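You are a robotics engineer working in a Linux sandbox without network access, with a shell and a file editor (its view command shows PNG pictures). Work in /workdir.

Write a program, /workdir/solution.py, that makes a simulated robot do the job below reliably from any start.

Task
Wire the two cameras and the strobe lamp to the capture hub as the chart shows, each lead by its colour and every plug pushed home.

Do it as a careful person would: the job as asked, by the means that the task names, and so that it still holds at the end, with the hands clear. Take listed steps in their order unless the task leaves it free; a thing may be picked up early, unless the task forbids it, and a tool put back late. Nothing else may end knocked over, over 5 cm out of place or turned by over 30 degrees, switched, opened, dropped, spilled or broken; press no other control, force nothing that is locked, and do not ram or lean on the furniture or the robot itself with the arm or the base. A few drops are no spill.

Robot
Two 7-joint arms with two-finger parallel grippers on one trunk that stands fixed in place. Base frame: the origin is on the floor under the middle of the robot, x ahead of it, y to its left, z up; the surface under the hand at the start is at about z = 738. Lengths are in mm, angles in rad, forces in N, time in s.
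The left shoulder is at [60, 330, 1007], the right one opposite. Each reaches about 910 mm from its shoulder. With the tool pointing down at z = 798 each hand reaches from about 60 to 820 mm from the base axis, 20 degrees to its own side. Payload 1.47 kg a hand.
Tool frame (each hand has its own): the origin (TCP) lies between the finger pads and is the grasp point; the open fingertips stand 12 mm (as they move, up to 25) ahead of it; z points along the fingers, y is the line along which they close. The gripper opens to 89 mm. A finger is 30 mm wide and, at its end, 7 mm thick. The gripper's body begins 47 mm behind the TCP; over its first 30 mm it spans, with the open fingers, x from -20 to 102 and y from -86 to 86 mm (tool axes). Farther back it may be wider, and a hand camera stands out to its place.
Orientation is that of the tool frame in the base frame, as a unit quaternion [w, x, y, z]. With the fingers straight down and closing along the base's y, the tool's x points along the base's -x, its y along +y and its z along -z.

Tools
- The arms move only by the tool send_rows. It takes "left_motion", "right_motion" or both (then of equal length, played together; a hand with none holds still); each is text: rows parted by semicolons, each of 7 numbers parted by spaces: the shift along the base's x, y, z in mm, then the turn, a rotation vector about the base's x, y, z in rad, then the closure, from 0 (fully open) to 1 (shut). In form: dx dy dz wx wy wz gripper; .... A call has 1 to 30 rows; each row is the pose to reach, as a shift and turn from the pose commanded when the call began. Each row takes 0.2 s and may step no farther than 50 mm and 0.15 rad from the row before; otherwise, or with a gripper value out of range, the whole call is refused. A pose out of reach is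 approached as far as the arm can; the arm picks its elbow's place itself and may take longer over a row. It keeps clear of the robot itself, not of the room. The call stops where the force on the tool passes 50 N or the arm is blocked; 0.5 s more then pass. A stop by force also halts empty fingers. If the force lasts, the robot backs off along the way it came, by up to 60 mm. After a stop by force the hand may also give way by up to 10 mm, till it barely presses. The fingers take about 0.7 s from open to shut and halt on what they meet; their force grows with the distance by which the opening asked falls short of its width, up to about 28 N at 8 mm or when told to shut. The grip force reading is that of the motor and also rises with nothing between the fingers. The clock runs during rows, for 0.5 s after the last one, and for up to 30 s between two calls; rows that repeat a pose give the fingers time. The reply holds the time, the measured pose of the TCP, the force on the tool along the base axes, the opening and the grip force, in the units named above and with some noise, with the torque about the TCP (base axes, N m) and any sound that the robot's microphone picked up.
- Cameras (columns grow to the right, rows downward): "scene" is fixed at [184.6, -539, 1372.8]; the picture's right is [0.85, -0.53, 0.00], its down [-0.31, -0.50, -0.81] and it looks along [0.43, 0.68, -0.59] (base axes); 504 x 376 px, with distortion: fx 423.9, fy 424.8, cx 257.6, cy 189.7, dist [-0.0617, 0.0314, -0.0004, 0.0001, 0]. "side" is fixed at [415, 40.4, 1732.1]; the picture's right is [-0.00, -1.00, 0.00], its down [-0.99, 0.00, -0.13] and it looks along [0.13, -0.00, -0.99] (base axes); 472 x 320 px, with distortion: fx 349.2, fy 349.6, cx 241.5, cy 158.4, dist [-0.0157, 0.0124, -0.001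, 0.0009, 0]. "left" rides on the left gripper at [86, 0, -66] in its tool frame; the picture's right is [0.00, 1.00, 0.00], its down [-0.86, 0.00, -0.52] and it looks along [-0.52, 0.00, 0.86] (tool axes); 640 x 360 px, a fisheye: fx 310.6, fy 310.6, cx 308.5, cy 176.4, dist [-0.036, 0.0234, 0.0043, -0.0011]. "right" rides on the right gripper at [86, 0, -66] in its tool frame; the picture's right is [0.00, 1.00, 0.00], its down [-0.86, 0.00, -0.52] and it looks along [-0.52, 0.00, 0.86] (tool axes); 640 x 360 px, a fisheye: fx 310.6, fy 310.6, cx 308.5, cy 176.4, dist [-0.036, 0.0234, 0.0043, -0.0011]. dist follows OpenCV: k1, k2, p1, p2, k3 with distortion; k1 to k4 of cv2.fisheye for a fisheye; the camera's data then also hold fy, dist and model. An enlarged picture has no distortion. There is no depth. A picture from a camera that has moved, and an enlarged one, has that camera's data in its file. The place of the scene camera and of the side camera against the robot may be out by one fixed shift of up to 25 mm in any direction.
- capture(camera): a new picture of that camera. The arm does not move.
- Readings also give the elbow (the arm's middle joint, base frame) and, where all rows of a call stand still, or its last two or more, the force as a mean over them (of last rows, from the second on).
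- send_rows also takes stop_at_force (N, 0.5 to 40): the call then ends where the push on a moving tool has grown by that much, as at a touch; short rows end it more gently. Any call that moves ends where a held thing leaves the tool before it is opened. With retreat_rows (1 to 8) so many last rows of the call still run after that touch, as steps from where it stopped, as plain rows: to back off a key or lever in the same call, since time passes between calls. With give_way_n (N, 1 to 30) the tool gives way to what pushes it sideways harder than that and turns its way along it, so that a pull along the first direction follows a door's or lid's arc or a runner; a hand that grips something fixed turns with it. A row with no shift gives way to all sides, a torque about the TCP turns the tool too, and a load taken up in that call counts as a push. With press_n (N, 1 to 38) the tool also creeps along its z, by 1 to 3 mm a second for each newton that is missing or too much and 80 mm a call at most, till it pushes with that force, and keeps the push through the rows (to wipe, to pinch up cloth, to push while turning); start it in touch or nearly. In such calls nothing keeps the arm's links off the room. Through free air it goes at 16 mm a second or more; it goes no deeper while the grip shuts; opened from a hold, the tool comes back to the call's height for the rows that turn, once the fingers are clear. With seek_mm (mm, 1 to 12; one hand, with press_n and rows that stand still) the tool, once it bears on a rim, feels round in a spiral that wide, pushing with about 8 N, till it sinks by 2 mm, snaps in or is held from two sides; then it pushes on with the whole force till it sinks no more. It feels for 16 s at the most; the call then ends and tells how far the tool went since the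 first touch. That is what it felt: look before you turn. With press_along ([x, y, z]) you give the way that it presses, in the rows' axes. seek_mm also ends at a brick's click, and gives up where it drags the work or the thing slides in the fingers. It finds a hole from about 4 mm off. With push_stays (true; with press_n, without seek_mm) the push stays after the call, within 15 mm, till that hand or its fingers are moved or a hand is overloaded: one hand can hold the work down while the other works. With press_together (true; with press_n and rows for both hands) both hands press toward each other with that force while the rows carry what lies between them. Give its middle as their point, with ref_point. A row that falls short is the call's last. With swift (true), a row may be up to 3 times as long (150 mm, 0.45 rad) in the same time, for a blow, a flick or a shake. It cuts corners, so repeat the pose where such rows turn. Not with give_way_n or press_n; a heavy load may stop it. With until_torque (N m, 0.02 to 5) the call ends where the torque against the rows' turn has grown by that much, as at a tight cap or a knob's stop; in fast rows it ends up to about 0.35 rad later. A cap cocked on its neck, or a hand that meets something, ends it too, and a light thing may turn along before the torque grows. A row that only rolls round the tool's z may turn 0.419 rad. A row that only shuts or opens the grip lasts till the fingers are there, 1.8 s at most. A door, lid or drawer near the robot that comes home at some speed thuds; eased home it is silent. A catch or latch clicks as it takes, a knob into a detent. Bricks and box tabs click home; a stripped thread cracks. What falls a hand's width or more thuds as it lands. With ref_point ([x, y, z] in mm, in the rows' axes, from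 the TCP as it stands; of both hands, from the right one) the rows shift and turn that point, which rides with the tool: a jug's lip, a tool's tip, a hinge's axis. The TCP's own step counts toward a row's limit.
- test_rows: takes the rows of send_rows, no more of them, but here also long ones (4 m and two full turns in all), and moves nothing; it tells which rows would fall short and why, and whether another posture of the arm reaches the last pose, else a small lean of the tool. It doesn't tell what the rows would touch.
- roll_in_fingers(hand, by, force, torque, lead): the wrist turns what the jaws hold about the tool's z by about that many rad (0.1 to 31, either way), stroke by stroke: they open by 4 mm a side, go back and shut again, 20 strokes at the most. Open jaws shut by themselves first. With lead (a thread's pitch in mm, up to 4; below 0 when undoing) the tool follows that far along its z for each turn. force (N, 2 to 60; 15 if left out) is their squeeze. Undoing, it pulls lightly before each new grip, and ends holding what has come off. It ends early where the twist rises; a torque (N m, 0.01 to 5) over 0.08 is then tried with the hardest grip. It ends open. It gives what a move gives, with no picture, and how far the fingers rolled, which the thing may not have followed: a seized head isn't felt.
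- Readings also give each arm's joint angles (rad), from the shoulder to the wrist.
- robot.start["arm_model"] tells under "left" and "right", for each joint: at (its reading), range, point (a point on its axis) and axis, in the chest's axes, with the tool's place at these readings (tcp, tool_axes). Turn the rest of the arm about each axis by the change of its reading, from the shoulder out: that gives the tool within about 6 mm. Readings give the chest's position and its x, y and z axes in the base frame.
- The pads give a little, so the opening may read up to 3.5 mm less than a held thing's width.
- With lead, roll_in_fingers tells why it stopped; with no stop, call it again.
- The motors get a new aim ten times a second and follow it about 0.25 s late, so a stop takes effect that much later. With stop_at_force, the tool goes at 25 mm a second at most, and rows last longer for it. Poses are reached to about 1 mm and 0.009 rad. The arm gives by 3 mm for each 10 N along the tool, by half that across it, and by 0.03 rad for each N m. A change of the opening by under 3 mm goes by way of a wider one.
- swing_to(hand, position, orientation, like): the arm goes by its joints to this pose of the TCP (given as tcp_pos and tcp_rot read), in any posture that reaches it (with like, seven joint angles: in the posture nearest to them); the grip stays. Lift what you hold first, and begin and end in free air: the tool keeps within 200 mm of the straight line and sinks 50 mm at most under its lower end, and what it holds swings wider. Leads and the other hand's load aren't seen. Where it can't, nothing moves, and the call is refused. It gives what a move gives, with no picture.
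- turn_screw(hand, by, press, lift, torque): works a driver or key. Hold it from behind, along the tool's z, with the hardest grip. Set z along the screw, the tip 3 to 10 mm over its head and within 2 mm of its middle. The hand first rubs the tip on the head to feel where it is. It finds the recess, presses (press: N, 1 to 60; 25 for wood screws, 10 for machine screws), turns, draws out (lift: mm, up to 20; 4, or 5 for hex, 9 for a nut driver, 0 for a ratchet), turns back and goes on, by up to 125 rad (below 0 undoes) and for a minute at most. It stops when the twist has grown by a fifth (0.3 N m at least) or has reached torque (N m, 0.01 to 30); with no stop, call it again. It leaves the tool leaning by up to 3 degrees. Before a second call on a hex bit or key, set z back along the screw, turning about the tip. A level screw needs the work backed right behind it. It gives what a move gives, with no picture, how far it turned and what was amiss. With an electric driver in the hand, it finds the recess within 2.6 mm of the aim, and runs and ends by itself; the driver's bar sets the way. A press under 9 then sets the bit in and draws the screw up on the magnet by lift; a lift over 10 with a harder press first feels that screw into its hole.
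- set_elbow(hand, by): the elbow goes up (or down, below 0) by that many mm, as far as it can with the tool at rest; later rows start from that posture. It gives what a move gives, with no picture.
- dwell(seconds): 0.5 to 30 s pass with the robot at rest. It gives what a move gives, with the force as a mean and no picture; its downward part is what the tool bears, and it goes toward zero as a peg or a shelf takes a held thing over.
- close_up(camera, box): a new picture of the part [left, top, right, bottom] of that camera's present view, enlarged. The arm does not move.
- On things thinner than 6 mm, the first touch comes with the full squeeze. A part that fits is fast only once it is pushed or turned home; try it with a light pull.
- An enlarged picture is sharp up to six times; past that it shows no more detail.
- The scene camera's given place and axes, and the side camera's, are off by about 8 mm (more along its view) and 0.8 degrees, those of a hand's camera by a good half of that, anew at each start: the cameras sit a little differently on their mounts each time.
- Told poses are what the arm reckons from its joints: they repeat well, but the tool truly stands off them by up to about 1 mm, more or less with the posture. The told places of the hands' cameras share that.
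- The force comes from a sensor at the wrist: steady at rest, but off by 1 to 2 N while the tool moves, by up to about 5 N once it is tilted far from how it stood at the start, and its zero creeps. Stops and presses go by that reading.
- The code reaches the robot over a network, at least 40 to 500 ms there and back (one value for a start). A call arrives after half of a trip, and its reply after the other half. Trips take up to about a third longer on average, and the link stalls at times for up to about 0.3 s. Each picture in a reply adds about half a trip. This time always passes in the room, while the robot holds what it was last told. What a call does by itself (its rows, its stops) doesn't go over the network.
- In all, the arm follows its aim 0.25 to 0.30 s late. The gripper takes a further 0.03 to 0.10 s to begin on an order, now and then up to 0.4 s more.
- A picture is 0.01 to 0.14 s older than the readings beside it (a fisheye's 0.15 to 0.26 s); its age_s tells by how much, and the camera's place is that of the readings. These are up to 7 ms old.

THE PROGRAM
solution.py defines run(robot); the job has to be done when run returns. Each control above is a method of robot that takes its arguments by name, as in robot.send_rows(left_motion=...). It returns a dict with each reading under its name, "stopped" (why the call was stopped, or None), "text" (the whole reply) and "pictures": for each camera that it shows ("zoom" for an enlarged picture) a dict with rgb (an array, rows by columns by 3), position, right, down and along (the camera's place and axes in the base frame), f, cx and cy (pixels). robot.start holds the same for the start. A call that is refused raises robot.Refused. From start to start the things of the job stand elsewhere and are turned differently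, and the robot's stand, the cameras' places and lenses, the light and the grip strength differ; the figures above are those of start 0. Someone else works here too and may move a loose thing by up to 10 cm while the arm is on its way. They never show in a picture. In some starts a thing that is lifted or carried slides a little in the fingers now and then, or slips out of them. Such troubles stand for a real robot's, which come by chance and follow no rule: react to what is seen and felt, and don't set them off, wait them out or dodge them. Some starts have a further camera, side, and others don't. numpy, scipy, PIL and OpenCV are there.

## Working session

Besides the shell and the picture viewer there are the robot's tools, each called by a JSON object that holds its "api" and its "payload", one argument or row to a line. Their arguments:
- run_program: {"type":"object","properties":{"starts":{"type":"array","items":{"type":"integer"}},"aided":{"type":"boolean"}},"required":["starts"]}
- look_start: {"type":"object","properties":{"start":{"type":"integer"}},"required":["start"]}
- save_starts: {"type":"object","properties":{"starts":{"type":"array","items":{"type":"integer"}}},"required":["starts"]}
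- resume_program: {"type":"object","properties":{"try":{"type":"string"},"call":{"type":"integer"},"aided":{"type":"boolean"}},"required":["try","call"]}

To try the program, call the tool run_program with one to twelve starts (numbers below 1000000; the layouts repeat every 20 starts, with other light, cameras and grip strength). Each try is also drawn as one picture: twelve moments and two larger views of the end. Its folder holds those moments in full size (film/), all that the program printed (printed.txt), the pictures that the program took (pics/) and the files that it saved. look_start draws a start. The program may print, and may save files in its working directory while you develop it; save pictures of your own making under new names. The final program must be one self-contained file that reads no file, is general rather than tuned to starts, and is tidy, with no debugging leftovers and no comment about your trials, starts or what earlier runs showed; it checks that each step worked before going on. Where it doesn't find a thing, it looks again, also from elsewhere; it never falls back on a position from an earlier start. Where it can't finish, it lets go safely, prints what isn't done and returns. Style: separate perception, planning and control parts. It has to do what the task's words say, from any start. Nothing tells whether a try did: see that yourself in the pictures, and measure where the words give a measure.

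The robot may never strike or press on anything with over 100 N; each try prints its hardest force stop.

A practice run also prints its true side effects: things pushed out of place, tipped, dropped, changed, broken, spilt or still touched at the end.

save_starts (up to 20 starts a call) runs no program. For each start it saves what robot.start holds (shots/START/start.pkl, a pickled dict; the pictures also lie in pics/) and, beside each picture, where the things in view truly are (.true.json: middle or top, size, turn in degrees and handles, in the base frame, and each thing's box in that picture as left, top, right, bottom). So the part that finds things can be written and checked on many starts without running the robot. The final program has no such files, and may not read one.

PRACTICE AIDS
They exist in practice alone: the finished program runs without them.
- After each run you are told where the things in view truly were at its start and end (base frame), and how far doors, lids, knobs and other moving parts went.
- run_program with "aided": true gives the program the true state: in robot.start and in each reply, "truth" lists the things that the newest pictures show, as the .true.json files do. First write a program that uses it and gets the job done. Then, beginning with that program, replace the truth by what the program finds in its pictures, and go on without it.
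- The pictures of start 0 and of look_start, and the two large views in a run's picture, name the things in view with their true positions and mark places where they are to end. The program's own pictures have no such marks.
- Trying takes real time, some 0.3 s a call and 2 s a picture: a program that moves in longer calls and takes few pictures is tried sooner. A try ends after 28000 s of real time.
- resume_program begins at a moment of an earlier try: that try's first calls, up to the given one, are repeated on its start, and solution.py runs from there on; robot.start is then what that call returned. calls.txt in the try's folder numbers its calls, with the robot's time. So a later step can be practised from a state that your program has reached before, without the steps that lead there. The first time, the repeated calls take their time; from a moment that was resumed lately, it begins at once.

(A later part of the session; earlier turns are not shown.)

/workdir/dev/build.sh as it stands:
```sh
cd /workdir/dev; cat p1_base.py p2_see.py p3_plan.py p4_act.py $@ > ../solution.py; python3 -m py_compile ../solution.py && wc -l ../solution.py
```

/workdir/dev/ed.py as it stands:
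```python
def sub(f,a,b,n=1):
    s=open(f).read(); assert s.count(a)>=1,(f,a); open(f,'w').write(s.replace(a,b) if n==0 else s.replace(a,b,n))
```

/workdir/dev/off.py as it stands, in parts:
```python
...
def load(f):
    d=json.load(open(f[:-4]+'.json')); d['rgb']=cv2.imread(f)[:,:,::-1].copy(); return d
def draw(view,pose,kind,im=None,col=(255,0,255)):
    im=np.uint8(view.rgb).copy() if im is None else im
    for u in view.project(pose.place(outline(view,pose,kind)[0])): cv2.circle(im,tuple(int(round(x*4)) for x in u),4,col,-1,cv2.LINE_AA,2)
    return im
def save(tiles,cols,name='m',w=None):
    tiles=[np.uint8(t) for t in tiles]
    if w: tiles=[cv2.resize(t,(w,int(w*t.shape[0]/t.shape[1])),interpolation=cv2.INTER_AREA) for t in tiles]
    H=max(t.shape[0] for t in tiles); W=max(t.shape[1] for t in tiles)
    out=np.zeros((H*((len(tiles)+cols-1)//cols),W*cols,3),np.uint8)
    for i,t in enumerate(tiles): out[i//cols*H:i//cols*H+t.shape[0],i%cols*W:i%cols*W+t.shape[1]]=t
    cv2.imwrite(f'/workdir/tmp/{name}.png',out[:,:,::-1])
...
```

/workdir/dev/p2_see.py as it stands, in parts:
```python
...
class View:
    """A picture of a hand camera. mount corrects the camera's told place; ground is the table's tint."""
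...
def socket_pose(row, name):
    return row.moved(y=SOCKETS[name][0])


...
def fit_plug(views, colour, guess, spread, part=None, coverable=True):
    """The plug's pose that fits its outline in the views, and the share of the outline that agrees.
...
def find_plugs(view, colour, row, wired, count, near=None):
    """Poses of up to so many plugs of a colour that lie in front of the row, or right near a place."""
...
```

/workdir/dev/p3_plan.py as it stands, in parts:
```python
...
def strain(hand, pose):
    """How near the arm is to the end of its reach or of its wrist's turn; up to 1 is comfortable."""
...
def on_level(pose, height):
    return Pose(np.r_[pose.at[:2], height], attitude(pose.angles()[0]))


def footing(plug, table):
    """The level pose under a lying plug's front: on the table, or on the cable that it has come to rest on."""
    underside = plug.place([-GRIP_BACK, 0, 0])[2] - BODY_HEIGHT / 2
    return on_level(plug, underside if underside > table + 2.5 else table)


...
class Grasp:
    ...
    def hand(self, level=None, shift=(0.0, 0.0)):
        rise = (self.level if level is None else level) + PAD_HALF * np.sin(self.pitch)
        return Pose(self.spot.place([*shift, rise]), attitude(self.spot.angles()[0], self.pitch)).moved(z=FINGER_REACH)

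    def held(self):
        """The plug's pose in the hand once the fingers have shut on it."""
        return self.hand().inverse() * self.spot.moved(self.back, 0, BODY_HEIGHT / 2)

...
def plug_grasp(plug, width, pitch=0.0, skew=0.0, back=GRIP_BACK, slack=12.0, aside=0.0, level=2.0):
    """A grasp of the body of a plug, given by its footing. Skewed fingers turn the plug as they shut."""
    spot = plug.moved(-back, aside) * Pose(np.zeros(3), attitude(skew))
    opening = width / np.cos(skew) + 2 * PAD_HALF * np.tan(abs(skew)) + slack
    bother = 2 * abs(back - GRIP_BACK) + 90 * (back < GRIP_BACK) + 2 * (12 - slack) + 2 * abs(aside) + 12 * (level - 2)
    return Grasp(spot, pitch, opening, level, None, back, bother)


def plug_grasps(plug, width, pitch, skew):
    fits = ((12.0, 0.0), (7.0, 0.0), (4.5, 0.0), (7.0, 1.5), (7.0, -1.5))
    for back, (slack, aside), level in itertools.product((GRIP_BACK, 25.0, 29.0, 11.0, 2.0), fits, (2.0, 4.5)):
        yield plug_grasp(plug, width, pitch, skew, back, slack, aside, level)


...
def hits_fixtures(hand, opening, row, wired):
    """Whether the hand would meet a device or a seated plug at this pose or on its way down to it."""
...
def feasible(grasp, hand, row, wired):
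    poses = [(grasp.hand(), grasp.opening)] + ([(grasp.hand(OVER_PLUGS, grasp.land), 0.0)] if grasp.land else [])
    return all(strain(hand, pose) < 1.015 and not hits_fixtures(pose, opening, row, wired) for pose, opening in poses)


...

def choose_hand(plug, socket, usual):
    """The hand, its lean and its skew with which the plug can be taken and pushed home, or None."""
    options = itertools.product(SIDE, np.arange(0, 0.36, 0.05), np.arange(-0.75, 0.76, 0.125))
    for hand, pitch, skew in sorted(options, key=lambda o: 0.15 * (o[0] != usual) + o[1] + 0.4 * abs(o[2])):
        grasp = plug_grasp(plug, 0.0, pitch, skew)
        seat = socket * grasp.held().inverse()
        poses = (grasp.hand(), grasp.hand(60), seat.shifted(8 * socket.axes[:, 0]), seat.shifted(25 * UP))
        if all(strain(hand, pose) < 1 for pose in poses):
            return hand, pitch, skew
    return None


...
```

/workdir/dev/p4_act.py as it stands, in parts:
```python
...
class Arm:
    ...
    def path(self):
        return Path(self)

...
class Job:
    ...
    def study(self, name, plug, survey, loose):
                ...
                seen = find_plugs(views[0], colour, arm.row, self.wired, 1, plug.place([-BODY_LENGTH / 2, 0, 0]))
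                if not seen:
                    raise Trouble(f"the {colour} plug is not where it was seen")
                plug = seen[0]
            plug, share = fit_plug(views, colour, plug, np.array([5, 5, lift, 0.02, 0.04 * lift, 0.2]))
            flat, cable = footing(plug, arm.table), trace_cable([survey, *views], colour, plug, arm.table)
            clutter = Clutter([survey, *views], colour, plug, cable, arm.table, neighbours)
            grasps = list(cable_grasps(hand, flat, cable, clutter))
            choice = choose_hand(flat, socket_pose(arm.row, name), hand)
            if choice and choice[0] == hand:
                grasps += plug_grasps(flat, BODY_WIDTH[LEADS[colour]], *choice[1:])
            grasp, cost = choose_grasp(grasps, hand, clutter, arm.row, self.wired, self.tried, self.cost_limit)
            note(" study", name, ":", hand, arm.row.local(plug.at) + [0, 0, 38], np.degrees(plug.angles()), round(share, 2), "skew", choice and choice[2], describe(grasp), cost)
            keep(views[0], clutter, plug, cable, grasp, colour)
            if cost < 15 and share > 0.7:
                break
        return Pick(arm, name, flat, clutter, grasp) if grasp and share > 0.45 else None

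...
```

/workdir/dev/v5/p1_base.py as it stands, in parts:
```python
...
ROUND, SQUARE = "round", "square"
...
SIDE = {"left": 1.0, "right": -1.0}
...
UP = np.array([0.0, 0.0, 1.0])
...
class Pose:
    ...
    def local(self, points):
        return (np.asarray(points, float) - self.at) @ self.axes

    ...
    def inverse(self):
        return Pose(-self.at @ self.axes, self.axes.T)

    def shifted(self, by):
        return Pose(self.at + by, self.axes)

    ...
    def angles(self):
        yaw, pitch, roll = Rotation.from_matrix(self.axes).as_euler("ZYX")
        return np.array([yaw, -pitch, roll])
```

```bash
cd /workdir/dev; cat > t_stuck.py <<'EOF'
from off import *
run='023_start1003'
row=Pose(np.array([718.,80,778]),np.eye(3)); table=740.
wired={'hub FLASH','strobe FLASH','blue camera SYNC'}
files=sorted(f for f in glob.glob(f'/workdir/runs/{run}/pics/*.png'))
for s in (147,164,180,197,213,229):
    i=[k for k,f in enumerate(files) if os.path.basename(f).startswith(f'{s:03d}')][0]
    survey=View(load(files[i]))
    zs=[f for f in files[i+1:] if 'zoom' in f][:4]
    views=[View(load(f)) for f in zs]
    plug=find_plugs(survey,'blue',row,wired,1)[0]
    sock=socket_pose(row,'hub SYNC B')
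    print(s,[os.path.basename(f)[:3] for f in zs],row.local(plug.at),np.degrees(plug.angles()[0]),choose_hand(on_level(plug,table),sock,'right'))
    for h in SIDE:
        best=[]
        for pitch,skew in itertools.product(np.arange(0,0.36,0.05),np.arange(-0.75,0.76,0.125)):
            g=plug_grasp(on_level(plug,table),0.,pitch,skew); seat=sock*g.held().inverse()
            st=[strain(h,p) for p in (g.hand(),g.hand(60),seat.shifted(8*sock.axes[:,0]),seat.shifted(25*UP))]
            best.append((max(st),pitch,skew,st))
        b=min(best,key=lambda b:b[0]); print('   ',h,np.array(b[:3]),np.array(b[3]))
    ch=choose_hand(on_level(plug,table),sock,'right')
    if ch:
        for g in plug_grasps(on_level(plug,table),15.,*ch[1:]):
            if g.back==21 and g.level==2 and g.bother==0: print('    feasible',feasible(g,ch[0],row,wired),g.opening,strain(ch[0],g.hand()),hits_fixtures(g.hand(),g.opening,row,wired))
EOF
python3 t_stuck.py
```

```text
147 ['149', '151', '153', '156'] [-60.01 -15.01 -30.5 ] 45.00000000000001 ('left', np.float64(0.0), np.float64(0.0))
    left [ 0.87  0.35 -0.12] [0.84 0.85 0.87 0.86]
    right [0.93 0.35 0.12] [0.92 0.92 0.93 0.92]
    feasible True 27.0 0.9003951497964169 False
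164 ['166', '168', '170', '172'] [-71.26 -26.26 -30.5 ] 45.00000000000001 ('left', np.float64(0.0), np.float64(0.0))
    left [ 0.87  0.35 -0.25] [0.82 0.83 0.87 0.86]
    right [0.93 0.35 0.12] [0.9  0.9  0.93 0.92]
    feasible True 27.0 0.892352292237993 False
180 ['182', '184', '187', '189'] [-81.26 -38.76 -30.5 ] 45.00000000000001 ('left', np.float64(0.0), np.float64(0.0))
    left [ 0.87  0.35 -0.62] [0.78 0.78 0.87 0.86]
    right [0.93 0.35 0.12] [0.88 0.88 0.93 0.92]
    feasible True 27.0 0.8875433411597129 False
197 ['199', '201', '203', '205'] [-91.26 -50.01 -30.5 ] 45.00000000000001 ('left', np.float64(0.0), np.float64(0.0))
    left [ 0.87  0.35 -0.12] [0.84 0.84 0.87 0.86]
    right [0.93 0.35 0.12] [0.87 0.87 0.93 0.92]
    feasible True 27.0 0.882368580238436 False
213 ['215', '217', '219', '222'] [-104.07  -57.39  -30.5 ] 52.5 ('left', np.float64(0.0), np.float64(0.0))
    left [ 0.87  0.35 -0.75] [0.77 0.77 0.87 0.86]
    right [ 0.93  0.35 -0.75] [0.76 0.76 0.93 0.92]
    feasible True 27.0 0.8750476942442313 False
229 ['231', '234', '236', '238'] [-112.05  -62.48  -30.5 ] 59.99999999999999 ('left', np.float64(0.0), np.float64(0.0))
    left [ 0.87  0.35 -0.5 ] [0.82 0.82 0.87 0.86]
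    right [ 0.93  0.35 -0.5 ] [0.73 0.73 0.93 0.92]
    feasible True 27.0 0.8727985111409676 False
```

```bash
cd /workdir/dev; cat > t_stuck2.py <<'EOF'
from off import *
run='023_start1003'
row=Pose(np.array([718.,80,778]),np.eye(3)); table=740.
wired={'hub FLASH','strobe FLASH','blue camera SYNC'}
files=sorted(f for f in glob.glob(f'/workdir/runs/{run}/pics/*.png'))
T=[]
for s in (147,164,180,197,213,229):
    i=[k for k,f in enumerate(files) if os.path.basename(f).startswith(f'{s:03d}')][0]
    survey=View(load(files[i]))
    zs=[f for f in files[i+1:] if 'zoom' in f][:4]
    views=[View(load(f)) for f in zs]
    plug=find_plugs(survey,'blue',row,wired,1)[0]
    sock=socket_pose(row,'hub SYNC B')
    d=json.load(open(zs[0][:-4]+'.json'))
    fine,share=fit_plug(views,'blue',plug,np.array([5,5,2,0.02,0.08,0.2]))
    print(s,{k:d[k] for k in d if k in('camera','name','position')},np.degrees(np.arctan2(*-np.array(d['right'])[[0,1]]*[-1,1])),row.local(fine.at),np.degrees(fine.angles()),share)
    flat=footing(fine,table)
    print('    ',choose_hand(flat,sock,'right'),choose_hand(flat,sock,'left'))
    T+=[draw(v,fine,ROUND) for v in views]
save(T[:12],4,w=360)
EOF
python3 t_stuck2.py
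```

```text
147 {'position': [589.4, 1.4, 933.0]} -135.3606008802681 [-59.36 -12.92 -34.45] [44.37  0.3  -6.38] 0.8739316239316239
     ('left', np.float64(0.0), np.float64(0.0)) ('left', np.float64(0.0), np.float64(0.0))
164 {'position': [582.1, -6.5, 937.9]} -135.2998054721977 [-70.29 -23.73 -34.4 ] [45.01  0.6  -6.58] 0.8680851063829788
     ('left', np.float64(0.0), np.float64(0.0)) ('left', np.float64(0.0), np.float64(0.0))
180 {'position': [570.3, -19.2, 937.6]} -134.91897080849213 [-81.38 -34.41 -34.53] [46.74  0.78 -5.49] 0.9635193133047211
     ('left', np.float64(0.0), np.float64(0.0)) ('left', np.float64(0.0), np.float64(0.0))
197 {'position': [560.7, -30.2, 937.4]} -134.9432795466592 [-91.94 -45.33 -34.17] [47.97  0.39 -7.49] 0.9741379310344828
     ('left', np.float64(0.0), np.float64(0.0)) ('left', np.float64(0.0), np.float64(0.0))
213 {'position': [556.8, -45.2, 937.4]} -127.40964030789661 [-102.96  -54.17  -34.21] [50.93  0.55  2.82] 0.8400852878464818
     ('left', np.float64(0.0), np.float64(0.0)) ('left', np.float64(0.0), np.float64(0.0))
229 {'position': [551.2, -50.9, 937.9]} -127.27899074158402 [-110.48  -59.12  -34.4 ] [56.79  0.57 -4.49] 1.0
     ('left', np.float64(0.0), np.float64(0.0)) ('left', np.float64(0.0), np.float64(0.0))
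```

View /workdir/tmp/m.png

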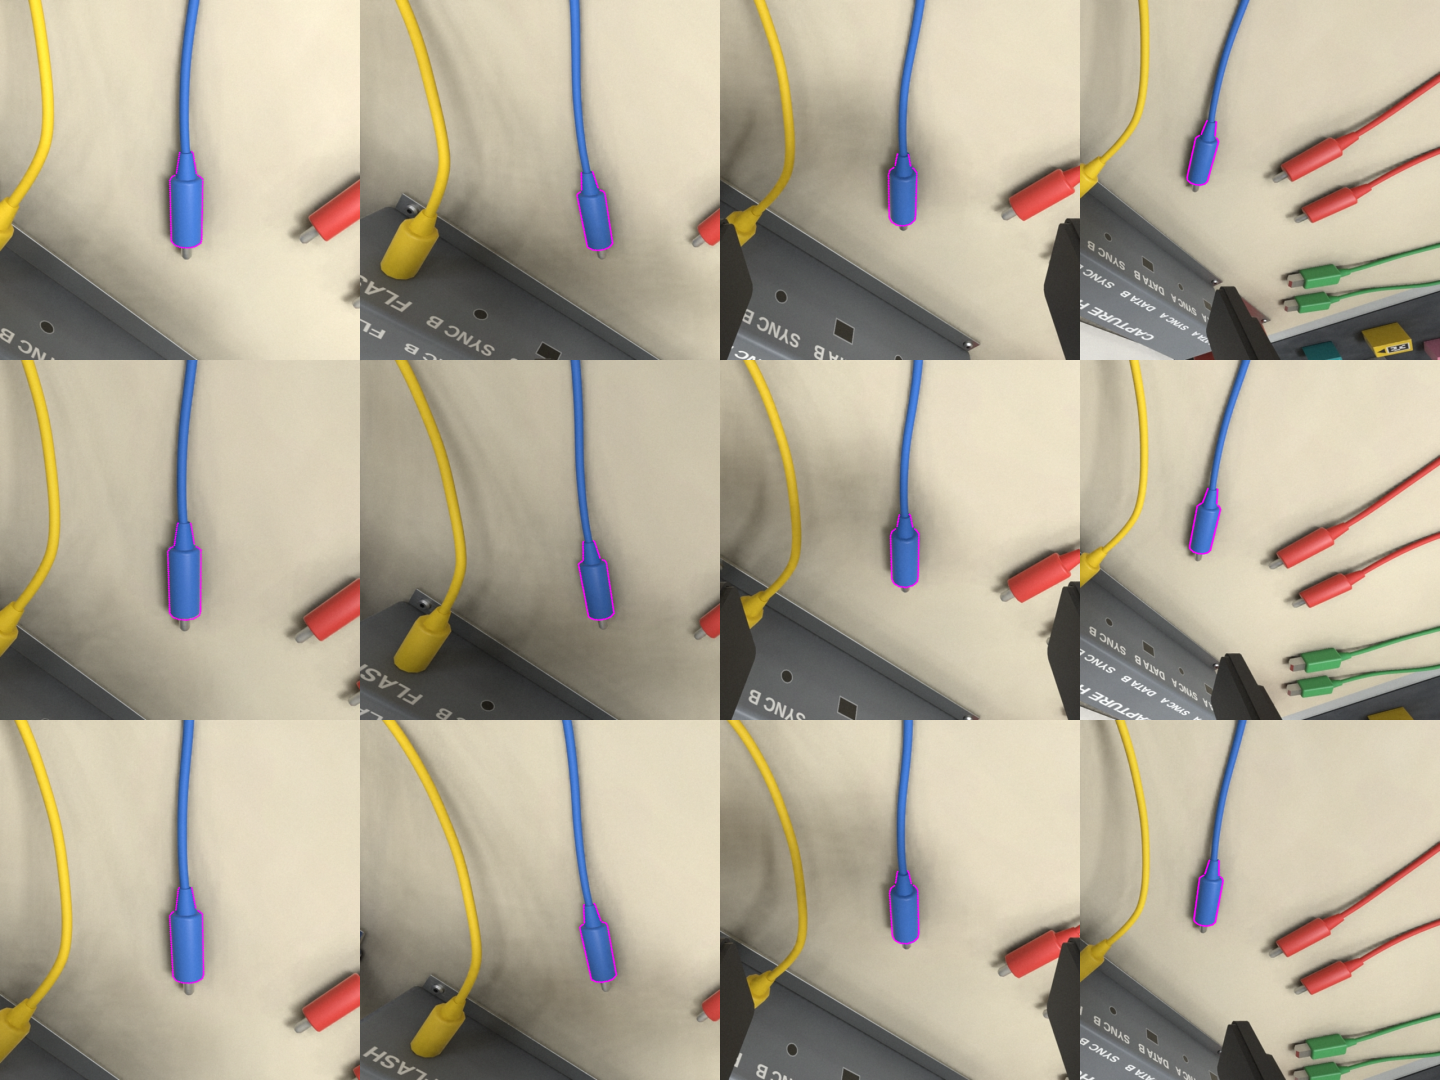

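```bash
cd /workdir/dev; mkdir -p v6; cp p?_*.py v6/; cp ../solution.py solution_023.py; python3 - <<'EOF'
from ed import sub
sub('p3_plan.py','''def choose_hand(plug, socket, usual):
    """The hand, its lean and its skew with which the plug can be taken and pushed home, or None."""
    options = itertools.product(SIDE, ''','''def choose_hand(plug, socket, usual, hands=tuple(SIDE)):
    """The hand, its lean and its skew with which the plug can be taken and pushed home, or None."""
    options = itertools.product(hands, ''')
sub('p4_act.py','''            choice = choose_hand(flat, socket_pose(arm.row, name), hand)
            if choice and choice[0] == hand:
''','''            choice = choose_hand(flat, socket_pose(arm.row, name), hand, [hand])
            if choice:
''')
EOF
sh build.sh dbg.py
```

```text
1441 ../solution.py
```

{"api": "run_program", "payload": {
  "starts": [1003,1010,1011,1012,1013,1014,1015,1016,1017,1018,1019]
}}

```text
start 1003: the program ran to its end; ended at 568 s after 264 calls; force stops 0; side effects: none; picture: runs/024_start1003/film.png
truly, at the start (base frame, mm): red lead middle [492.0, 139.0, 743.0]; red plug middle [591.0, 156.0, 747.0], turned -95.0 degrees; red plug middle [587.0, 105.0, 747.0], turned -95.0 degrees; green lead middle [553.0, 316.0, 743.0]; green plug middle [653.0, 295.0, 747.0], turned -116.0 degrees; green plug middle [630.0, 248.0, 747.0], turned -116.0 degrees; blue lead middle [548.0, 19.0, 743.0]; blue plug middle [640.0, 61.0, 747.0], turned -81.0 degrees; blue plug middle [648.0, 9.0, 747.0], turned -81.0 degrees; orange lead middle [550.0, -198.0, 743.0]; orange plug middle [653.0, -191.0, 747.0], turned -101.0 degrees; orange plug middle [643.0, -242.0, 747.0], turned -101.0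 degrees; yellow lead middle [537.0, -104.0, 747.0]; yellow plug middle [633.0, -79.0, 747.0], turned 112.0 degrees; yellow plug middle [621.0, -126.0, 748.0], turned 65.0 degrees; marker block middle [614.0, 455.0, 752.0], turned -96.0 degrees
truly, at the end (base frame, mm): red lead middle [613.0, 210.0, 761.0]; red plug middle [702.0, 297.0, 778.0], turned -90.0 degrees; red plug middle [702.0, 124.0, 778.0], turned -90.0 degrees; green lead middle [606.0, 211.0, 763.0]; green plug middle [704.0, 253.0, 778.0], turned -90.0 degrees; green plug middle [704.0, 168.0, 778.0], turned -90.0 degrees; blue lead middle [608.0, -29.0, 764.0]; blue plug middle [702.0, 36.0, 778.0], turned -90.0 degrees; blue plug middle [702.0, -93.0, 778.0], turned -90.0 degrees; orange lead middle [621.0, -28.0, 771.0]; orange plug middle [704.0, 80.0, 778.0], turned -90.0 degrees; orange plug middle [704.0, -136.0, 778.0], turned -90.0 degrees; yellow lead middle [620.0, -111.0, 772.0]; yellow plug middle [702.0, -216.0, 778.0], turned 89.0 degrees; yellow plug middle [702.0, -8.0, 778.0], turned 90.0 degrees; marker block middle [559.0, 555.0, 752.0], turned -6.0 degrees
all ten plugs are home

start 1010: the program ran to its end; ended at 501 s after 247 calls; force stops 0; side effects: none; picture: runs/024_start1010/film.png
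truly, at the start (base frame, mm): red lead middle [440.0, 138.0, 743.0]; red plug middle [533.0, 179.0, 747.0], turned -81.0 degrees; red plug middle [541.0, 127.0, 747.0], turned -81.0 degrees; green lead middle [415.0, 271.0, 743.0]; green plug middle [518.0, 275.0, 747.0], turned -102.0 degrees; green plug middle [507.0, 224.0, 747.0], turned -102.0 degrees; blue lead middle [409.0, 21.0, 743.0]; blue plug middle [506.0, 48.0, 747.0], turned -89.0 degrees; blue plug middle [507.0, -4.0, 747.0], turned -89.0 degrees; orange lead middle [402.0, -170.0, 743.0]; orange plug middle [504.0, -152.0, 747.0], turned -95.0 degrees; orange plug middle [499.0, -203.0, 747.0], turned -95.0 degrees; yellow lead middle [452.0, -61.0, 743.0]; yellow plug middle [553.0, -55.0, 747.0], turned -101.0 degrees; yellow plug middle [543.0, -105.0, 747.0], turned -101.0 degrees; marker block middle [514.0, 455.0, 752.0], turned -96.0 degrees
truly, at the end (base frame, mm): red lead middle [514.0, 210.0, 761.0]; red plug middle [602.0, 297.0, 778.0], turned -90.0 degrees; red plug middle [602.0, 124.0, 778.0], turned -91.0 degrees; green lead middle [506.0, 211.0, 764.0]; green plug middle [604.0, 253.0, 779.0], turned -90.0 degrees; green plug middle [604.0, 168.0, 778.0], turned -90.0 degrees; blue lead middle [508.0, -29.0, 763.0]; blue plug middle [602.0, 36.0, 778.0], turned -90.0 degrees; blue plug middle [602.0, -93.0, 778.0], turned -90.0 degrees; orange lead middle [521.0, -28.0, 769.0]; orange plug middle [604.0, 80.0, 778.0], turned -90.0 degrees; orange plug middle [604.0, -137.0, 778.0], turned -90.0 degrees; yellow lead middle [520.0, -112.0, 764.0]; yellow plug middle [602.0, -8.0, 778.0], turned -89.0 degrees; yellow plug middle [602.0, -217.0, 778.0], turned -90.0 degrees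; marker block middle [514.0, 455.0, 752.0], turned -96.0 degrees
all ten plugs are home

start 1011: the program ran to its end; ended at 507 s after 255 calls; force stops 0; side effects: none; picture: runs/024_start1011/film.png
truly, at the start (base frame, mm): red lead middle [480.0, 98.0, 743.0]; red plug middle [578.0, 127.0, 747.0], turned -88.0 degrees; red plug middle [578.0, 75.0, 747.0], turned -89.0 degrees; green lead middle [495.0, 182.0, 743.0]; green plug middle [578.0, 242.0, 747.0], turned -69.0 degrees; green plug middle [598.0, 194.0, 747.0], turned -69.0 degrees; blue lead middle [462.0, -21.0, 743.0]; blue plug middle [557.0, 13.0, 747.0], turned -85.0 degrees; blue plug middle [561.0, -39.0, 747.0], turned -85.0 degrees; orange lead middle [501.0, -285.0, 743.0]; orange plug middle [582.0, -221.0, 747.0], turned -66.0 degrees; orange plug middle [603.0, -268.0, 747.0], turned -66.0 degrees; yellow lead middle [505.0, -128.0, 743.0]; yellow plug middle [597.0, -85.0, 747.0], turned -80.0 degrees; yellow plug middle [606.0, -136.0, 747.0], turned -80.0 degrees; marker block middle [564.0, 405.0, 752.0], turned -96.0 degrees
truly, at the end (base frame, mm): red lead middle [563.0, 160.0, 761.0]; red plug middle [652.0, 247.0, 778.0], turned -90.0 degrees; red plug middle [652.0, 74.0, 778.0], turned -90.0 degrees; green lead middle [556.0, 160.0, 763.0]; green plug middle [654.0, 203.0, 778.0], turned -90.0 degrees; green plug middle [654.0, 118.0, 778.0], turned -90.0 degrees; blue lead middle [559.0, -79.0, 761.0]; blue plug middle [652.0, -14.0, 778.0], turned -90.0 degrees; blue plug middle [652.0, -143.0, 778.0], turned -90.0 degrees; orange lead middle [571.0, -78.0, 769.0]; orange plug middle [654.0, 30.0, 778.0], turned -90.0 degrees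; orange plug middle [654.0, -186.0, 779.0], turned -90.0 degrees; yellow lead middle [570.0, -162.0, 764.0]; yellow plug middle [652.0, -58.0, 778.0], turned -89.0 degrees; yellow plug middle [652.0, -267.0, 778.0], turned -90.0 degrees; marker block middle [509.0, 505.0, 752.0], turned -6.0 degrees
all ten plugs are home

start 1012: the program ran to its end; ended at 527 s after 254 calls; force stops 0; side effects: none; picture: runs/024_start1012/film.png
truly, at the start (base frame, mm): red lead middle [452.0, 85.0, 747.0]; red plug middle [541.0, 99.0, 748.0], turned 107.0 degrees; red plug middle [540.0, 49.0, 747.0], turned 61.0 degrees; green lead middle [492.0, 196.0, 743.0]; green plug middle [593.0, 215.0, 747.0], turned -94.0 degrees; green plug middle [589.0, 163.0, 747.0], turned -94.0 degrees; blue lead middle [509.0, -45.0, 743.0]; blue plug middle [608.0, -22.0, 747.0], turned -87.0 degrees; blue plug middle [605.0, -72.0, 747.0], turned -92.0 degrees; orange lead middle [485.0, -240.0, 744.0]; orange plug middle [586.0, -265.0, 748.0], turned -118.0 degrees; orange plug middle [560.0, -311.0, 747.0], turned -119.0 degrees; yellow lead middle [508.0, -170.0, 743.0]; yellow plug middle [593.0, -116.0, 747.0], turned -72.0 degrees; yellow plug middle [609.0, -165.0, 747.0], turned -72.0 degrees; marker block middle [564.0, 355.0, 752.0], turned -96.0 degrees
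truly, at the end (base frame, mm): red lead middle [564.0, 111.0, 768.0]; red plug middle [652.0, 24.0, 778.0], turned 90.0 degrees; red plug middle [652.0, 197.0, 778.0], turned 90.0 degrees; green lead middle [555.0, 111.0, 767.0]; green plug middle [654.0, 153.0, 778.0], turned -90.0 degrees; green plug middle [654.0, 68.0, 778.0], turned -90.0 degrees; blue lead middle [558.0, -129.0, 764.0]; blue plug middle [652.0, -64.0, 779.0], turned -90.0 degrees; blue plug middle [652.0, -193.0, 779.0], turned -90.0 degrees; orange lead middle [571.0, -128.0, 771.0]; orange plug middle [654.0, -20.0, 778.0], turned -90.0 degrees; orange plug middle [654.0, -237.0, 778.0], turned -90.0 degrees; yellow lead middle [570.0, -212.0, 765.0]; yellow plug middle [652.0, -108.0, 779.0], turned -89.0 degrees; yellow plug middle [652.0, -317.0, 778.0], turned -90.0 degrees; marker block middle [509.0, 455.0, 752.0], turned -6.0 degrees
all ten plugs are home

start 1013: the program ran to its end; ended at 488 s after 271 calls; force stops 0; side effects: none; picture: runs/024_start1013/film.png
truly, at the start (base frame, mm): red lead middle [450.0, 185.0, 743.0]; red plug middle [551.0, 176.0, 747.0], turned -110.0 degrees; red plug middle [533.0, 127.0, 747.0], turned -110.0 degrees; green lead middle [404.0, 269.0, 743.0]; green plug middle [507.0, 277.0, 747.0], turned -100.0 degrees; green plug middle [498.0, 225.0, 747.0], turned -100.0 degrees; blue lead middle [437.0, 44.0, 743.0]; blue plug middle [530.0, 84.0, 747.0], turned -82.0 degrees; blue plug middle [538.0, 33.0, 747.0], turned -82.0 degrees; orange lead middle [419.0, -191.0, 743.0]; orange plug middle [513.0, -149.0, 747.0], turned -81.0 degrees; orange plug middle [522.0, -200.0, 747.0], turned -81.0 degrees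; yellow lead middle [410.0, -57.0, 743.0]; yellow plug middle [509.0, -35.0, 747.0], turned -93.0 degrees; yellow plug middle [507.0, -87.0, 747.0], turned -93.0 degrees; marker block middle [514.0, 455.0, 752.0], turned -96.0 degrees
truly, at the end (base frame, mm): red lead middle [514.0, 210.0, 760.0]; red plug middle [602.0, 297.0, 778.0], turned -90.0 degrees; red plug middle [602.0, 125.0, 778.0], turned -91.0 degrees; green lead middle [506.0, 211.0, 762.0]; green plug middle [604.0, 253.0, 778.0], turned -90.0 degrees; green plug middle [604.0, 168.0, 778.0], turned -90.0 degrees; blue lead middle [508.0, -29.0, 763.0]; blue plug middle [602.0, 36.0, 778.0], turned -90.0 degrees; blue plug middle [602.0, -93.0, 778.0], turned -90.0 degrees; orange lead middle [521.0, -28.0, 769.0]; orange plug middle [604.0, 80.0, 778.0], turned -90.0 degrees; orange plug middle [604.0, -136.0, 778.0], turned -90.0 degrees; yellow lead middle [520.0, -112.0, 764.0]; yellow plug middle [602.0, -8.0, 778.0], turned -89.0 degrees; yellow plug middle [602.0, -217.0, 778.0], turned -90.0 degrees; marker block middle [514.0, 455.0, 752.0], turned -96.0 degrees
all ten plugs are home

start 1014: the program ran to its end; ended at 473 s after 253 calls; force stops 0; side effects: none; picture: runs/024_start1014/film.png
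truly, at the start (base frame, mm): red lead middle [460.0, 150.0, 743.0]; red plug middle [561.0, 154.0, 747.0], turned -102.0 degrees; red plug middle [551.0, 104.0, 747.0], turned -102.0 degrees; green lead middle [420.0, 256.0, 743.0]; green plug middle [523.0, 265.0, 747.0], turned -100.0 degrees; green plug middle [514.0, 213.0, 747.0], turned -100.0 degrees; blue lead middle [412.0, 41.0, 743.0]; blue plug middle [513.0, 54.0, 747.0], turned -97.0 degrees; blue plug middle [506.0, 3.0, 747.0], turned -99.0 degrees; orange lead middle [422.0, -171.0, 743.0]; orange plug middle [524.0, -182.0, 747.0], turned -111.0 degrees; orange plug middle [506.0, -231.0, 747.0], turned -111.0 degrees; yellow lead middle [468.0, -38.0, 743.0]; yellow plug middle [569.0, -49.0, 747.0], turned -111.0 degrees; yellow plug middle [550.0, -97.0, 747.0], turned -111.0 degrees; marker block middle [514.0, 455.0, 752.0], turned -96.0 degrees
truly, at the end (base frame, mm): red lead middle [514.0, 210.0, 761.0]; red plug middle [602.0, 297.0, 778.0], turned -90.0 degrees; red plug middle [602.0, 124.0, 778.0], turned -90.0 degrees; green lead middle [506.0, 211.0, 764.0]; green plug middle [604.0, 253.0, 779.0], turned -90.0 degrees; green plug middle [604.0, 168.0, 778.0], turned -90.0 degrees; blue lead middle [508.0, -29.0, 762.0]; blue plug middle [602.0, 36.0, 778.0], turned -90.0 degrees; blue plug middle [602.0, -93.0, 778.0], turned -90.0 degrees; orange lead middle [521.0, -28.0, 769.0]; orange plug middle [604.0, 80.0, 778.0], turned -89.0 degrees; orange plug middle [604.0, -136.0, 779.0], turned -90.0 degrees; yellow lead middle [520.0, -112.0, 764.0]; yellow plug middle [602.0, -8.0, 778.0], turned -90.0 degrees; yellow plug middle [602.0, -217.0, 778.0], turned -90.0 degrees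; marker block middle [514.0, 455.0, 752.0], turned -96.0 degrees
all ten plugs are home

start 1015: the program ran to its end; ended at 451 s after 250 calls; force stops 0; side effects: none; picture: runs/024_start1015/film.png
truly, at the start (base frame, mm): red lead middle [447.0, 71.0, 743.0]; red plug middle [544.0, 101.0, 747.0], turned -87.0 degrees; red plug middle [546.0, 50.0, 747.0], turned -87.0 degrees; green lead middle [466.0, 241.0, 743.0]; green plug middle [569.0, 244.0, 747.0], turned -103.0 degrees; green plug middle [557.0, 193.0, 747.0], turned -103.0 degrees; blue lead middle [457.0, -34.0, 744.0]; blue plug middle [559.0, 2.0, 747.0], turned -84.0 degrees; blue plug middle [548.0, -48.0, 747.0], turned -79.0 degrees; orange lead middle [478.0, -243.0, 743.0]; orange plug middle [579.0, -224.0, 747.0], turned -94.0 degrees; orange plug middle [575.0, -276.0, 747.0], turned -94.0 degrees; yellow lead middle [488.0, -103.0, 744.0]; yellow plug middle [589.0, -107.0, 747.0], turned -104.0 degrees; yellow plug middle [577.0, -147.0, 747.0], turned -103.0 degrees; marker block middle [564.0, 405.0, 752.0], turned -96.0 degrees
truly, at the end (base frame, mm): red lead middle [563.0, 160.0, 761.0]; red plug middle [652.0, 247.0, 778.0], turned -90.0 degrees; red plug middle [652.0, 74.0, 778.0], turned -91.0 degrees; green lead middle [556.0, 161.0, 763.0]; green plug middle [654.0, 203.0, 778.0], turned -90.0 degrees; green plug middle [654.0, 118.0, 778.0], turned -90.0 degrees; blue lead middle [559.0, -79.0, 761.0]; blue plug middle [652.0, -14.0, 778.0], turned -90.0 degrees; blue plug middle [652.0, -143.0, 778.0], turned -90.0 degrees; orange lead middle [571.0, -78.0, 769.0]; orange plug middle [654.0, 30.0, 778.0], turned -89.0 degrees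; orange plug middle [654.0, -186.0, 778.0], turned -90.0 degrees; yellow lead middle [571.0, -161.0, 761.0]; yellow plug middle [652.0, -58.0, 777.0], turned -90.0 degrees; yellow plug middle [652.0, -266.0, 778.0], turned -92.0 degrees; marker block middle [509.0, 505.0, 752.0], turned -6.0 degrees
all ten plugs are home

start 1016: the program ran to its end; ended at 472 s after 252 calls; force stops 0; side effects: none; picture: runs/024_start1016/film.png
truly, at the start (base frame, mm): red lead middle [425.0, -19.0, 744.0]; red plug middle [522.0, 5.0, 748.0], turned -87.0 degrees; red plug middle [523.0, -37.0, 747.0], turned -88.0 degrees; green lead middle [464.0, 52.0, 743.0]; green plug middle [547.0, 113.0, 747.0], turned -68.0 degrees; green plug middle [566.0, 64.0, 747.0], turned -68.0 degrees; blue lead middle [447.0, -120.0, 744.0]; blue plug middle [547.0, -81.0, 747.0], turned -82.0 degrees; blue plug middle [542.0, -135.0, 747.0], turned -83.0 degrees; orange lead middle [386.0, -311.0, 743.0]; orange plug middle [489.0, -308.0, 747.0], turned -103.0 degrees; orange plug middle [478.0, -359.0, 747.0], turned -103.0 degrees; yellow lead middle [405.0, -188.0, 745.0]; yellow plug middle [494.0, -186.0, 747.0], turned -109.0 degrees; yellow plug middle [506.0, -232.0, 747.0], turned -101.0 degrees; marker block middle [514.0, 305.0, 752.0], turned -96.0 degrees
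truly, at the end (base frame, mm): red lead middle [514.0, 60.0, 761.0]; red plug middle [602.0, 147.0, 778.0], turned -90.0 degrees; red plug middle [602.0, -26.0, 778.0], turned -91.0 degrees; green lead middle [506.0, 60.0, 763.0]; green plug middle [604.0, 103.0, 778.0], turned -90.0 degrees; green plug middle [604.0, 18.0, 778.0], turned -90.0 degrees; blue lead middle [509.0, -181.0, 761.0]; blue plug middle [602.0, -114.0, 778.0], turned -90.0 degrees; blue plug middle [602.0, -243.0, 779.0], turned -89.0 degrees; orange lead middle [521.0, -178.0, 770.0]; orange plug middle [604.0, -70.0, 778.0], turned -90.0 degrees; orange plug middle [604.0, -287.0, 778.0], turned -90.0 degrees; yellow lead middle [519.0, -261.0, 766.0]; yellow plug middle [602.0, -158.0, 778.0], turned -90.0 degrees; yellow plug middle [602.0, -366.0, 778.0], turned -91.0 degrees; marker block middle [459.0, 405.0, 752.0], turned -6.0 degrees
all ten plugs are home

start 1017: the program ran to its end; ended at 482 s after 243 calls; force stops 0; side effects: none; picture: runs/024_start1017/film.png
truly, at the start (base frame, mm): red lead middle [475.0, 162.0, 743.0]; red plug middle [575.0, 175.0, 747.0], turned -98.0 degrees; red plug middle [568.0, 123.0, 747.0], turned -98.0 degrees; green lead middle [502.0, 289.0, 743.0]; green plug middle [604.0, 274.0, 747.0], turned -113.0 degrees; green plug middle [584.0, 226.0, 747.0], turned -113.0 degrees; blue lead middle [493.0, 60.0, 743.0]; blue plug middle [592.0, 80.0, 747.0], turned -93.0 degrees; blue plug middle [590.0, 29.0, 747.0], turned -93.0 degrees; orange lead middle [464.0, -204.0, 743.0]; orange plug middle [559.0, -164.0, 747.0], turned -81.0 degrees; orange plug middle [567.0, -215.0, 747.0], turned -81.0 degrees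; yellow lead middle [440.0, -84.0, 743.0]; yellow plug middle [525.0, -28.0, 747.0], turned -71.0 degrees; yellow plug middle [541.0, -77.0, 747.0], turned -71.0 degrees; marker block middle [564.0, 455.0, 752.0], turned -96.0 degrees
truly, at the end (base frame, mm): red lead middle [564.0, 210.0, 759.0]; red plug middle [652.0, 297.0, 778.0], turned -90.0 degrees; red plug middle [652.0, 124.0, 778.0], turned -90.0 degrees; green lead middle [556.0, 211.0, 762.0]; green plug middle [654.0, 253.0, 778.0], turned -90.0 degrees; green plug middle [654.0, 168.0, 778.0], turned -90.0 degrees; blue lead middle [558.0, -29.0, 763.0]; blue plug middle [652.0, 36.0, 778.0], turned -90.0 degrees; blue plug middle [652.0, -93.0, 778.0], turned -91.0 degrees; orange lead middle [571.0, -28.0, 770.0]; orange plug middle [654.0, 80.0, 778.0], turned -89.0 degrees; orange plug middle [654.0, -137.0, 778.0], turned -90.0 degrees; yellow lead middle [570.0, -112.0, 765.0]; yellow plug middle [652.0, -8.0, 778.0], turned -90.0 degrees; yellow plug middle [652.0, -217.0, 778.0], turned -90.0 degrees; marker block middle [564.0, 455.0, 752.0], turned -96.0 degrees
all ten plugs are home

start 1018: the program ran to its end; ended at 2258 s after 1516 calls; force stops 0; side effects: none; picture: runs/024_start1018/film.png
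truly, at the start (base frame, mm): red lead middle [574.0, 77.0, 747.0]; red plug middle [677.0, 58.0, 749.0], turned -116.0 degrees; red plug middle [640.0, -3.0, 748.0], turned -126.0 degrees; green lead middle [552.0, 98.0, 743.0]; green plug middle [639.0, 154.0, 747.0], turned -71.0 degrees; green plug middle [655.0, 105.0, 747.0], turned -71.0 degrees; blue lead middle [511.0, -65.0, 743.0]; blue plug middle [610.0, -45.0, 747.0], turned -94.0 degrees; blue plug middle [607.0, -97.0, 747.0], turned -94.0 degrees; orange lead middle [483.0, -245.0, 743.0]; orange plug middle [585.0, -231.0, 747.0], turned -97.0 degrees; orange plug middle [579.0, -283.0, 747.0], turned -97.0 degrees; yellow lead middle [526.0, -153.0, 743.0]; yellow plug middle [626.0, -138.0, 747.0], turned -96.0 degrees; yellow plug middle [621.0, -189.0, 747.0], turned -96.0 degrees; marker block middle [614.0, 355.0, 752.0], turned -96.0 degrees
truly, at the end (base frame, mm): red lead middle [614.0, 110.0, 761.0]; red plug middle [702.0, 197.0, 778.0], turned -90.0 degrees; red plug middle [702.0, 24.0, 778.0], turned -90.0 degrees; green lead middle [606.0, 109.0, 764.0]; green plug middle [704.0, 153.0, 778.0], turned -90.0 degrees; green plug middle [704.0, 68.0, 778.0], turned -90.0 degrees; blue lead middle [511.0, -65.0, 743.0]; blue plug middle [610.0, -45.0, 747.0], turned -94.0 degrees; blue plug middle [607.0, -97.0, 747.0], turned -94.0 degrees; orange lead middle [483.0, -245.0, 743.0]; orange plug middle [585.0, -231.0, 747.0], turned -97.0 degrees; orange plug middle [579.0, -283.0, 747.0], turned -97.0 degrees; yellow lead middle [526.0, -153.0, 743.0]; yellow plug middle [626.0, -138.0, 747.0], turned -96.0 degrees; yellow plug middle [621.0, -189.0, 747.0], turned -96.0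 degrees; marker block middle [559.0, 455.0, 752.0], turned -6.0 degrees
did not shut on the orange lead alone
the fingers did not shut on the yellow lead alone
the fingers did not shut on the yellow lead alone
the fingers did not shut on the yellow lead alone
the fingers did not shut on the yellow lead alone
the fingers did not shut on the yellow lead alone
the fingers did not shut on the yellow lead alone
the fingers did not shut on the yellow lead alone
the fingers did not shut on the yellow lead alone
the fingers did not shut on the blue lead alone
the fingers did not shut on the blue lead alone
the fingers did not shut on the blue lead alone
the fingers did not shut on the blue lead alone
the fingers did not shut on the blue lead alone
the fingers did not shut on the blue lead alone
the fingers did not shut on the blue lead alone
the fingers did not shut on the blue lead alone
the fingers did not shut on the orange lead alone
the fingers did not shut on the orange lead alone
the fingers did not shut on the orange lead alone
the fingers did not shut on the orange lead alone
the fingers did not shut on the orange lead alone
the fingers did not shut on the orange lead alone
the fingers did not shut on the orange lead alone
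the fingers did not shut on the orange lead alone
the fingers did not shut on the yellow lead alone
the fingers did not shut on the yellow lead alone
the fingers did not shut on the yellow lead alone
the fingers did not shut on the yellow lead alone
the fingers did not shut on the yellow lead alone
the fingers did not shut on the yellow lead alone
the fingers did not shut on the yellow lead alone
the fingers did not shut on the yellow lead alone
the fingers did not shut on the blue lead alone
the fingers did not shut on the blue lead alone
the fingers did not shut on the blue lead alone
the fingers did not shut on the blue lead alone
the fingers did not shut on the blue lead alone
the fingers did not shut on the blue lead alone
the fingers did not shut on the blue lead alone
the fingers did not shut on the blue lead alone
the fingers did not shut on the orange lead alone
the fingers did not shut on the orange lead alone
the fingers did not shut on the orange lead alone
the fingers did not shut on the orange lead alone
the fingers did not shut on the orange lead alone
the fingers did not shut on the orange lead alone
the fingers did not shut on the orange lead alone
the fingers did not shut on the orange lead alone
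not done: hub DATA B, hub SYNC B, hub FLASH, blue camera SYNC, blue camera DATA, strobe FLASH

start 1019: the program ran to its end; ended at 543 s after 248 calls; force stops 0; side effects: none; picture: runs/024_start1019/film.png
truly, at the start (base frame, mm): red lead middle [459.0, 22.0, 743.0]; red plug middle [559.0, 39.0, 747.0], turned -96.0 degrees; red plug middle [554.0, -13.0, 747.0], turned -96.0 degrees; green lead middle [463.0, 138.0, 743.0]; green plug middle [563.0, 163.0, 747.0], turned -91.0 degrees; green plug middle [562.0, 111.0, 747.0], turned -91.0 degrees; blue lead middle [452.0, -113.0, 743.0]; blue plug middle [539.0, -63.0, 747.0], turned -75.0 degrees; blue plug middle [553.0, -113.0, 747.0], turned -75.0 degrees; orange lead middle [413.0, -302.0, 743.0]; orange plug middle [514.0, -314.0, 747.0], turned -111.0 degrees; orange plug middle [497.0, -362.0, 747.0], turned -111.0 degrees; yellow lead middle [446.0, -247.0, 745.0]; yellow plug middle [544.0, -197.0, 747.0], turned -74.0 degrees; yellow plug middle [542.0, -263.0, 747.0], turned -81.0 degrees; marker block middle [514.0, 305.0, 752.0], turned -96.0 degrees
truly, at the end (base frame, mm): red lead middle [514.0, 60.0, 761.0]; red plug middle [602.0, 147.0, 778.0], turned -90.0 degrees; red plug middle [602.0, -26.0, 778.0], turned -91.0 degrees; green lead middle [506.0, 62.0, 764.0]; green plug middle [604.0, 103.0, 778.0], turned -90.0 degrees; green plug middle [604.0, 18.0, 778.0], turned -90.0 degrees; blue lead middle [508.0, -179.0, 764.0]; blue plug middle [602.0, -114.0, 778.0], turned -90.0 degrees; blue plug middle [602.0, -243.0, 778.0], turned -90.0 degrees; orange lead middle [521.0, -178.0, 770.0]; orange plug middle [604.0, -70.0, 778.0], turned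 -90.0 degrees; orange plug middle [604.0, -287.0, 778.0], turned -90.0 degrees; yellow lead middle [520.0, -262.0, 765.0]; yellow plug middle [602.0, -158.0, 779.0], turned -89.0 degrees; yellow plug middle [602.0, -367.0, 778.0], turned -90.0 degrees; marker block middle [459.0, 405.0, 752.0], turned -6.0 degrees
all ten plugs are home
```

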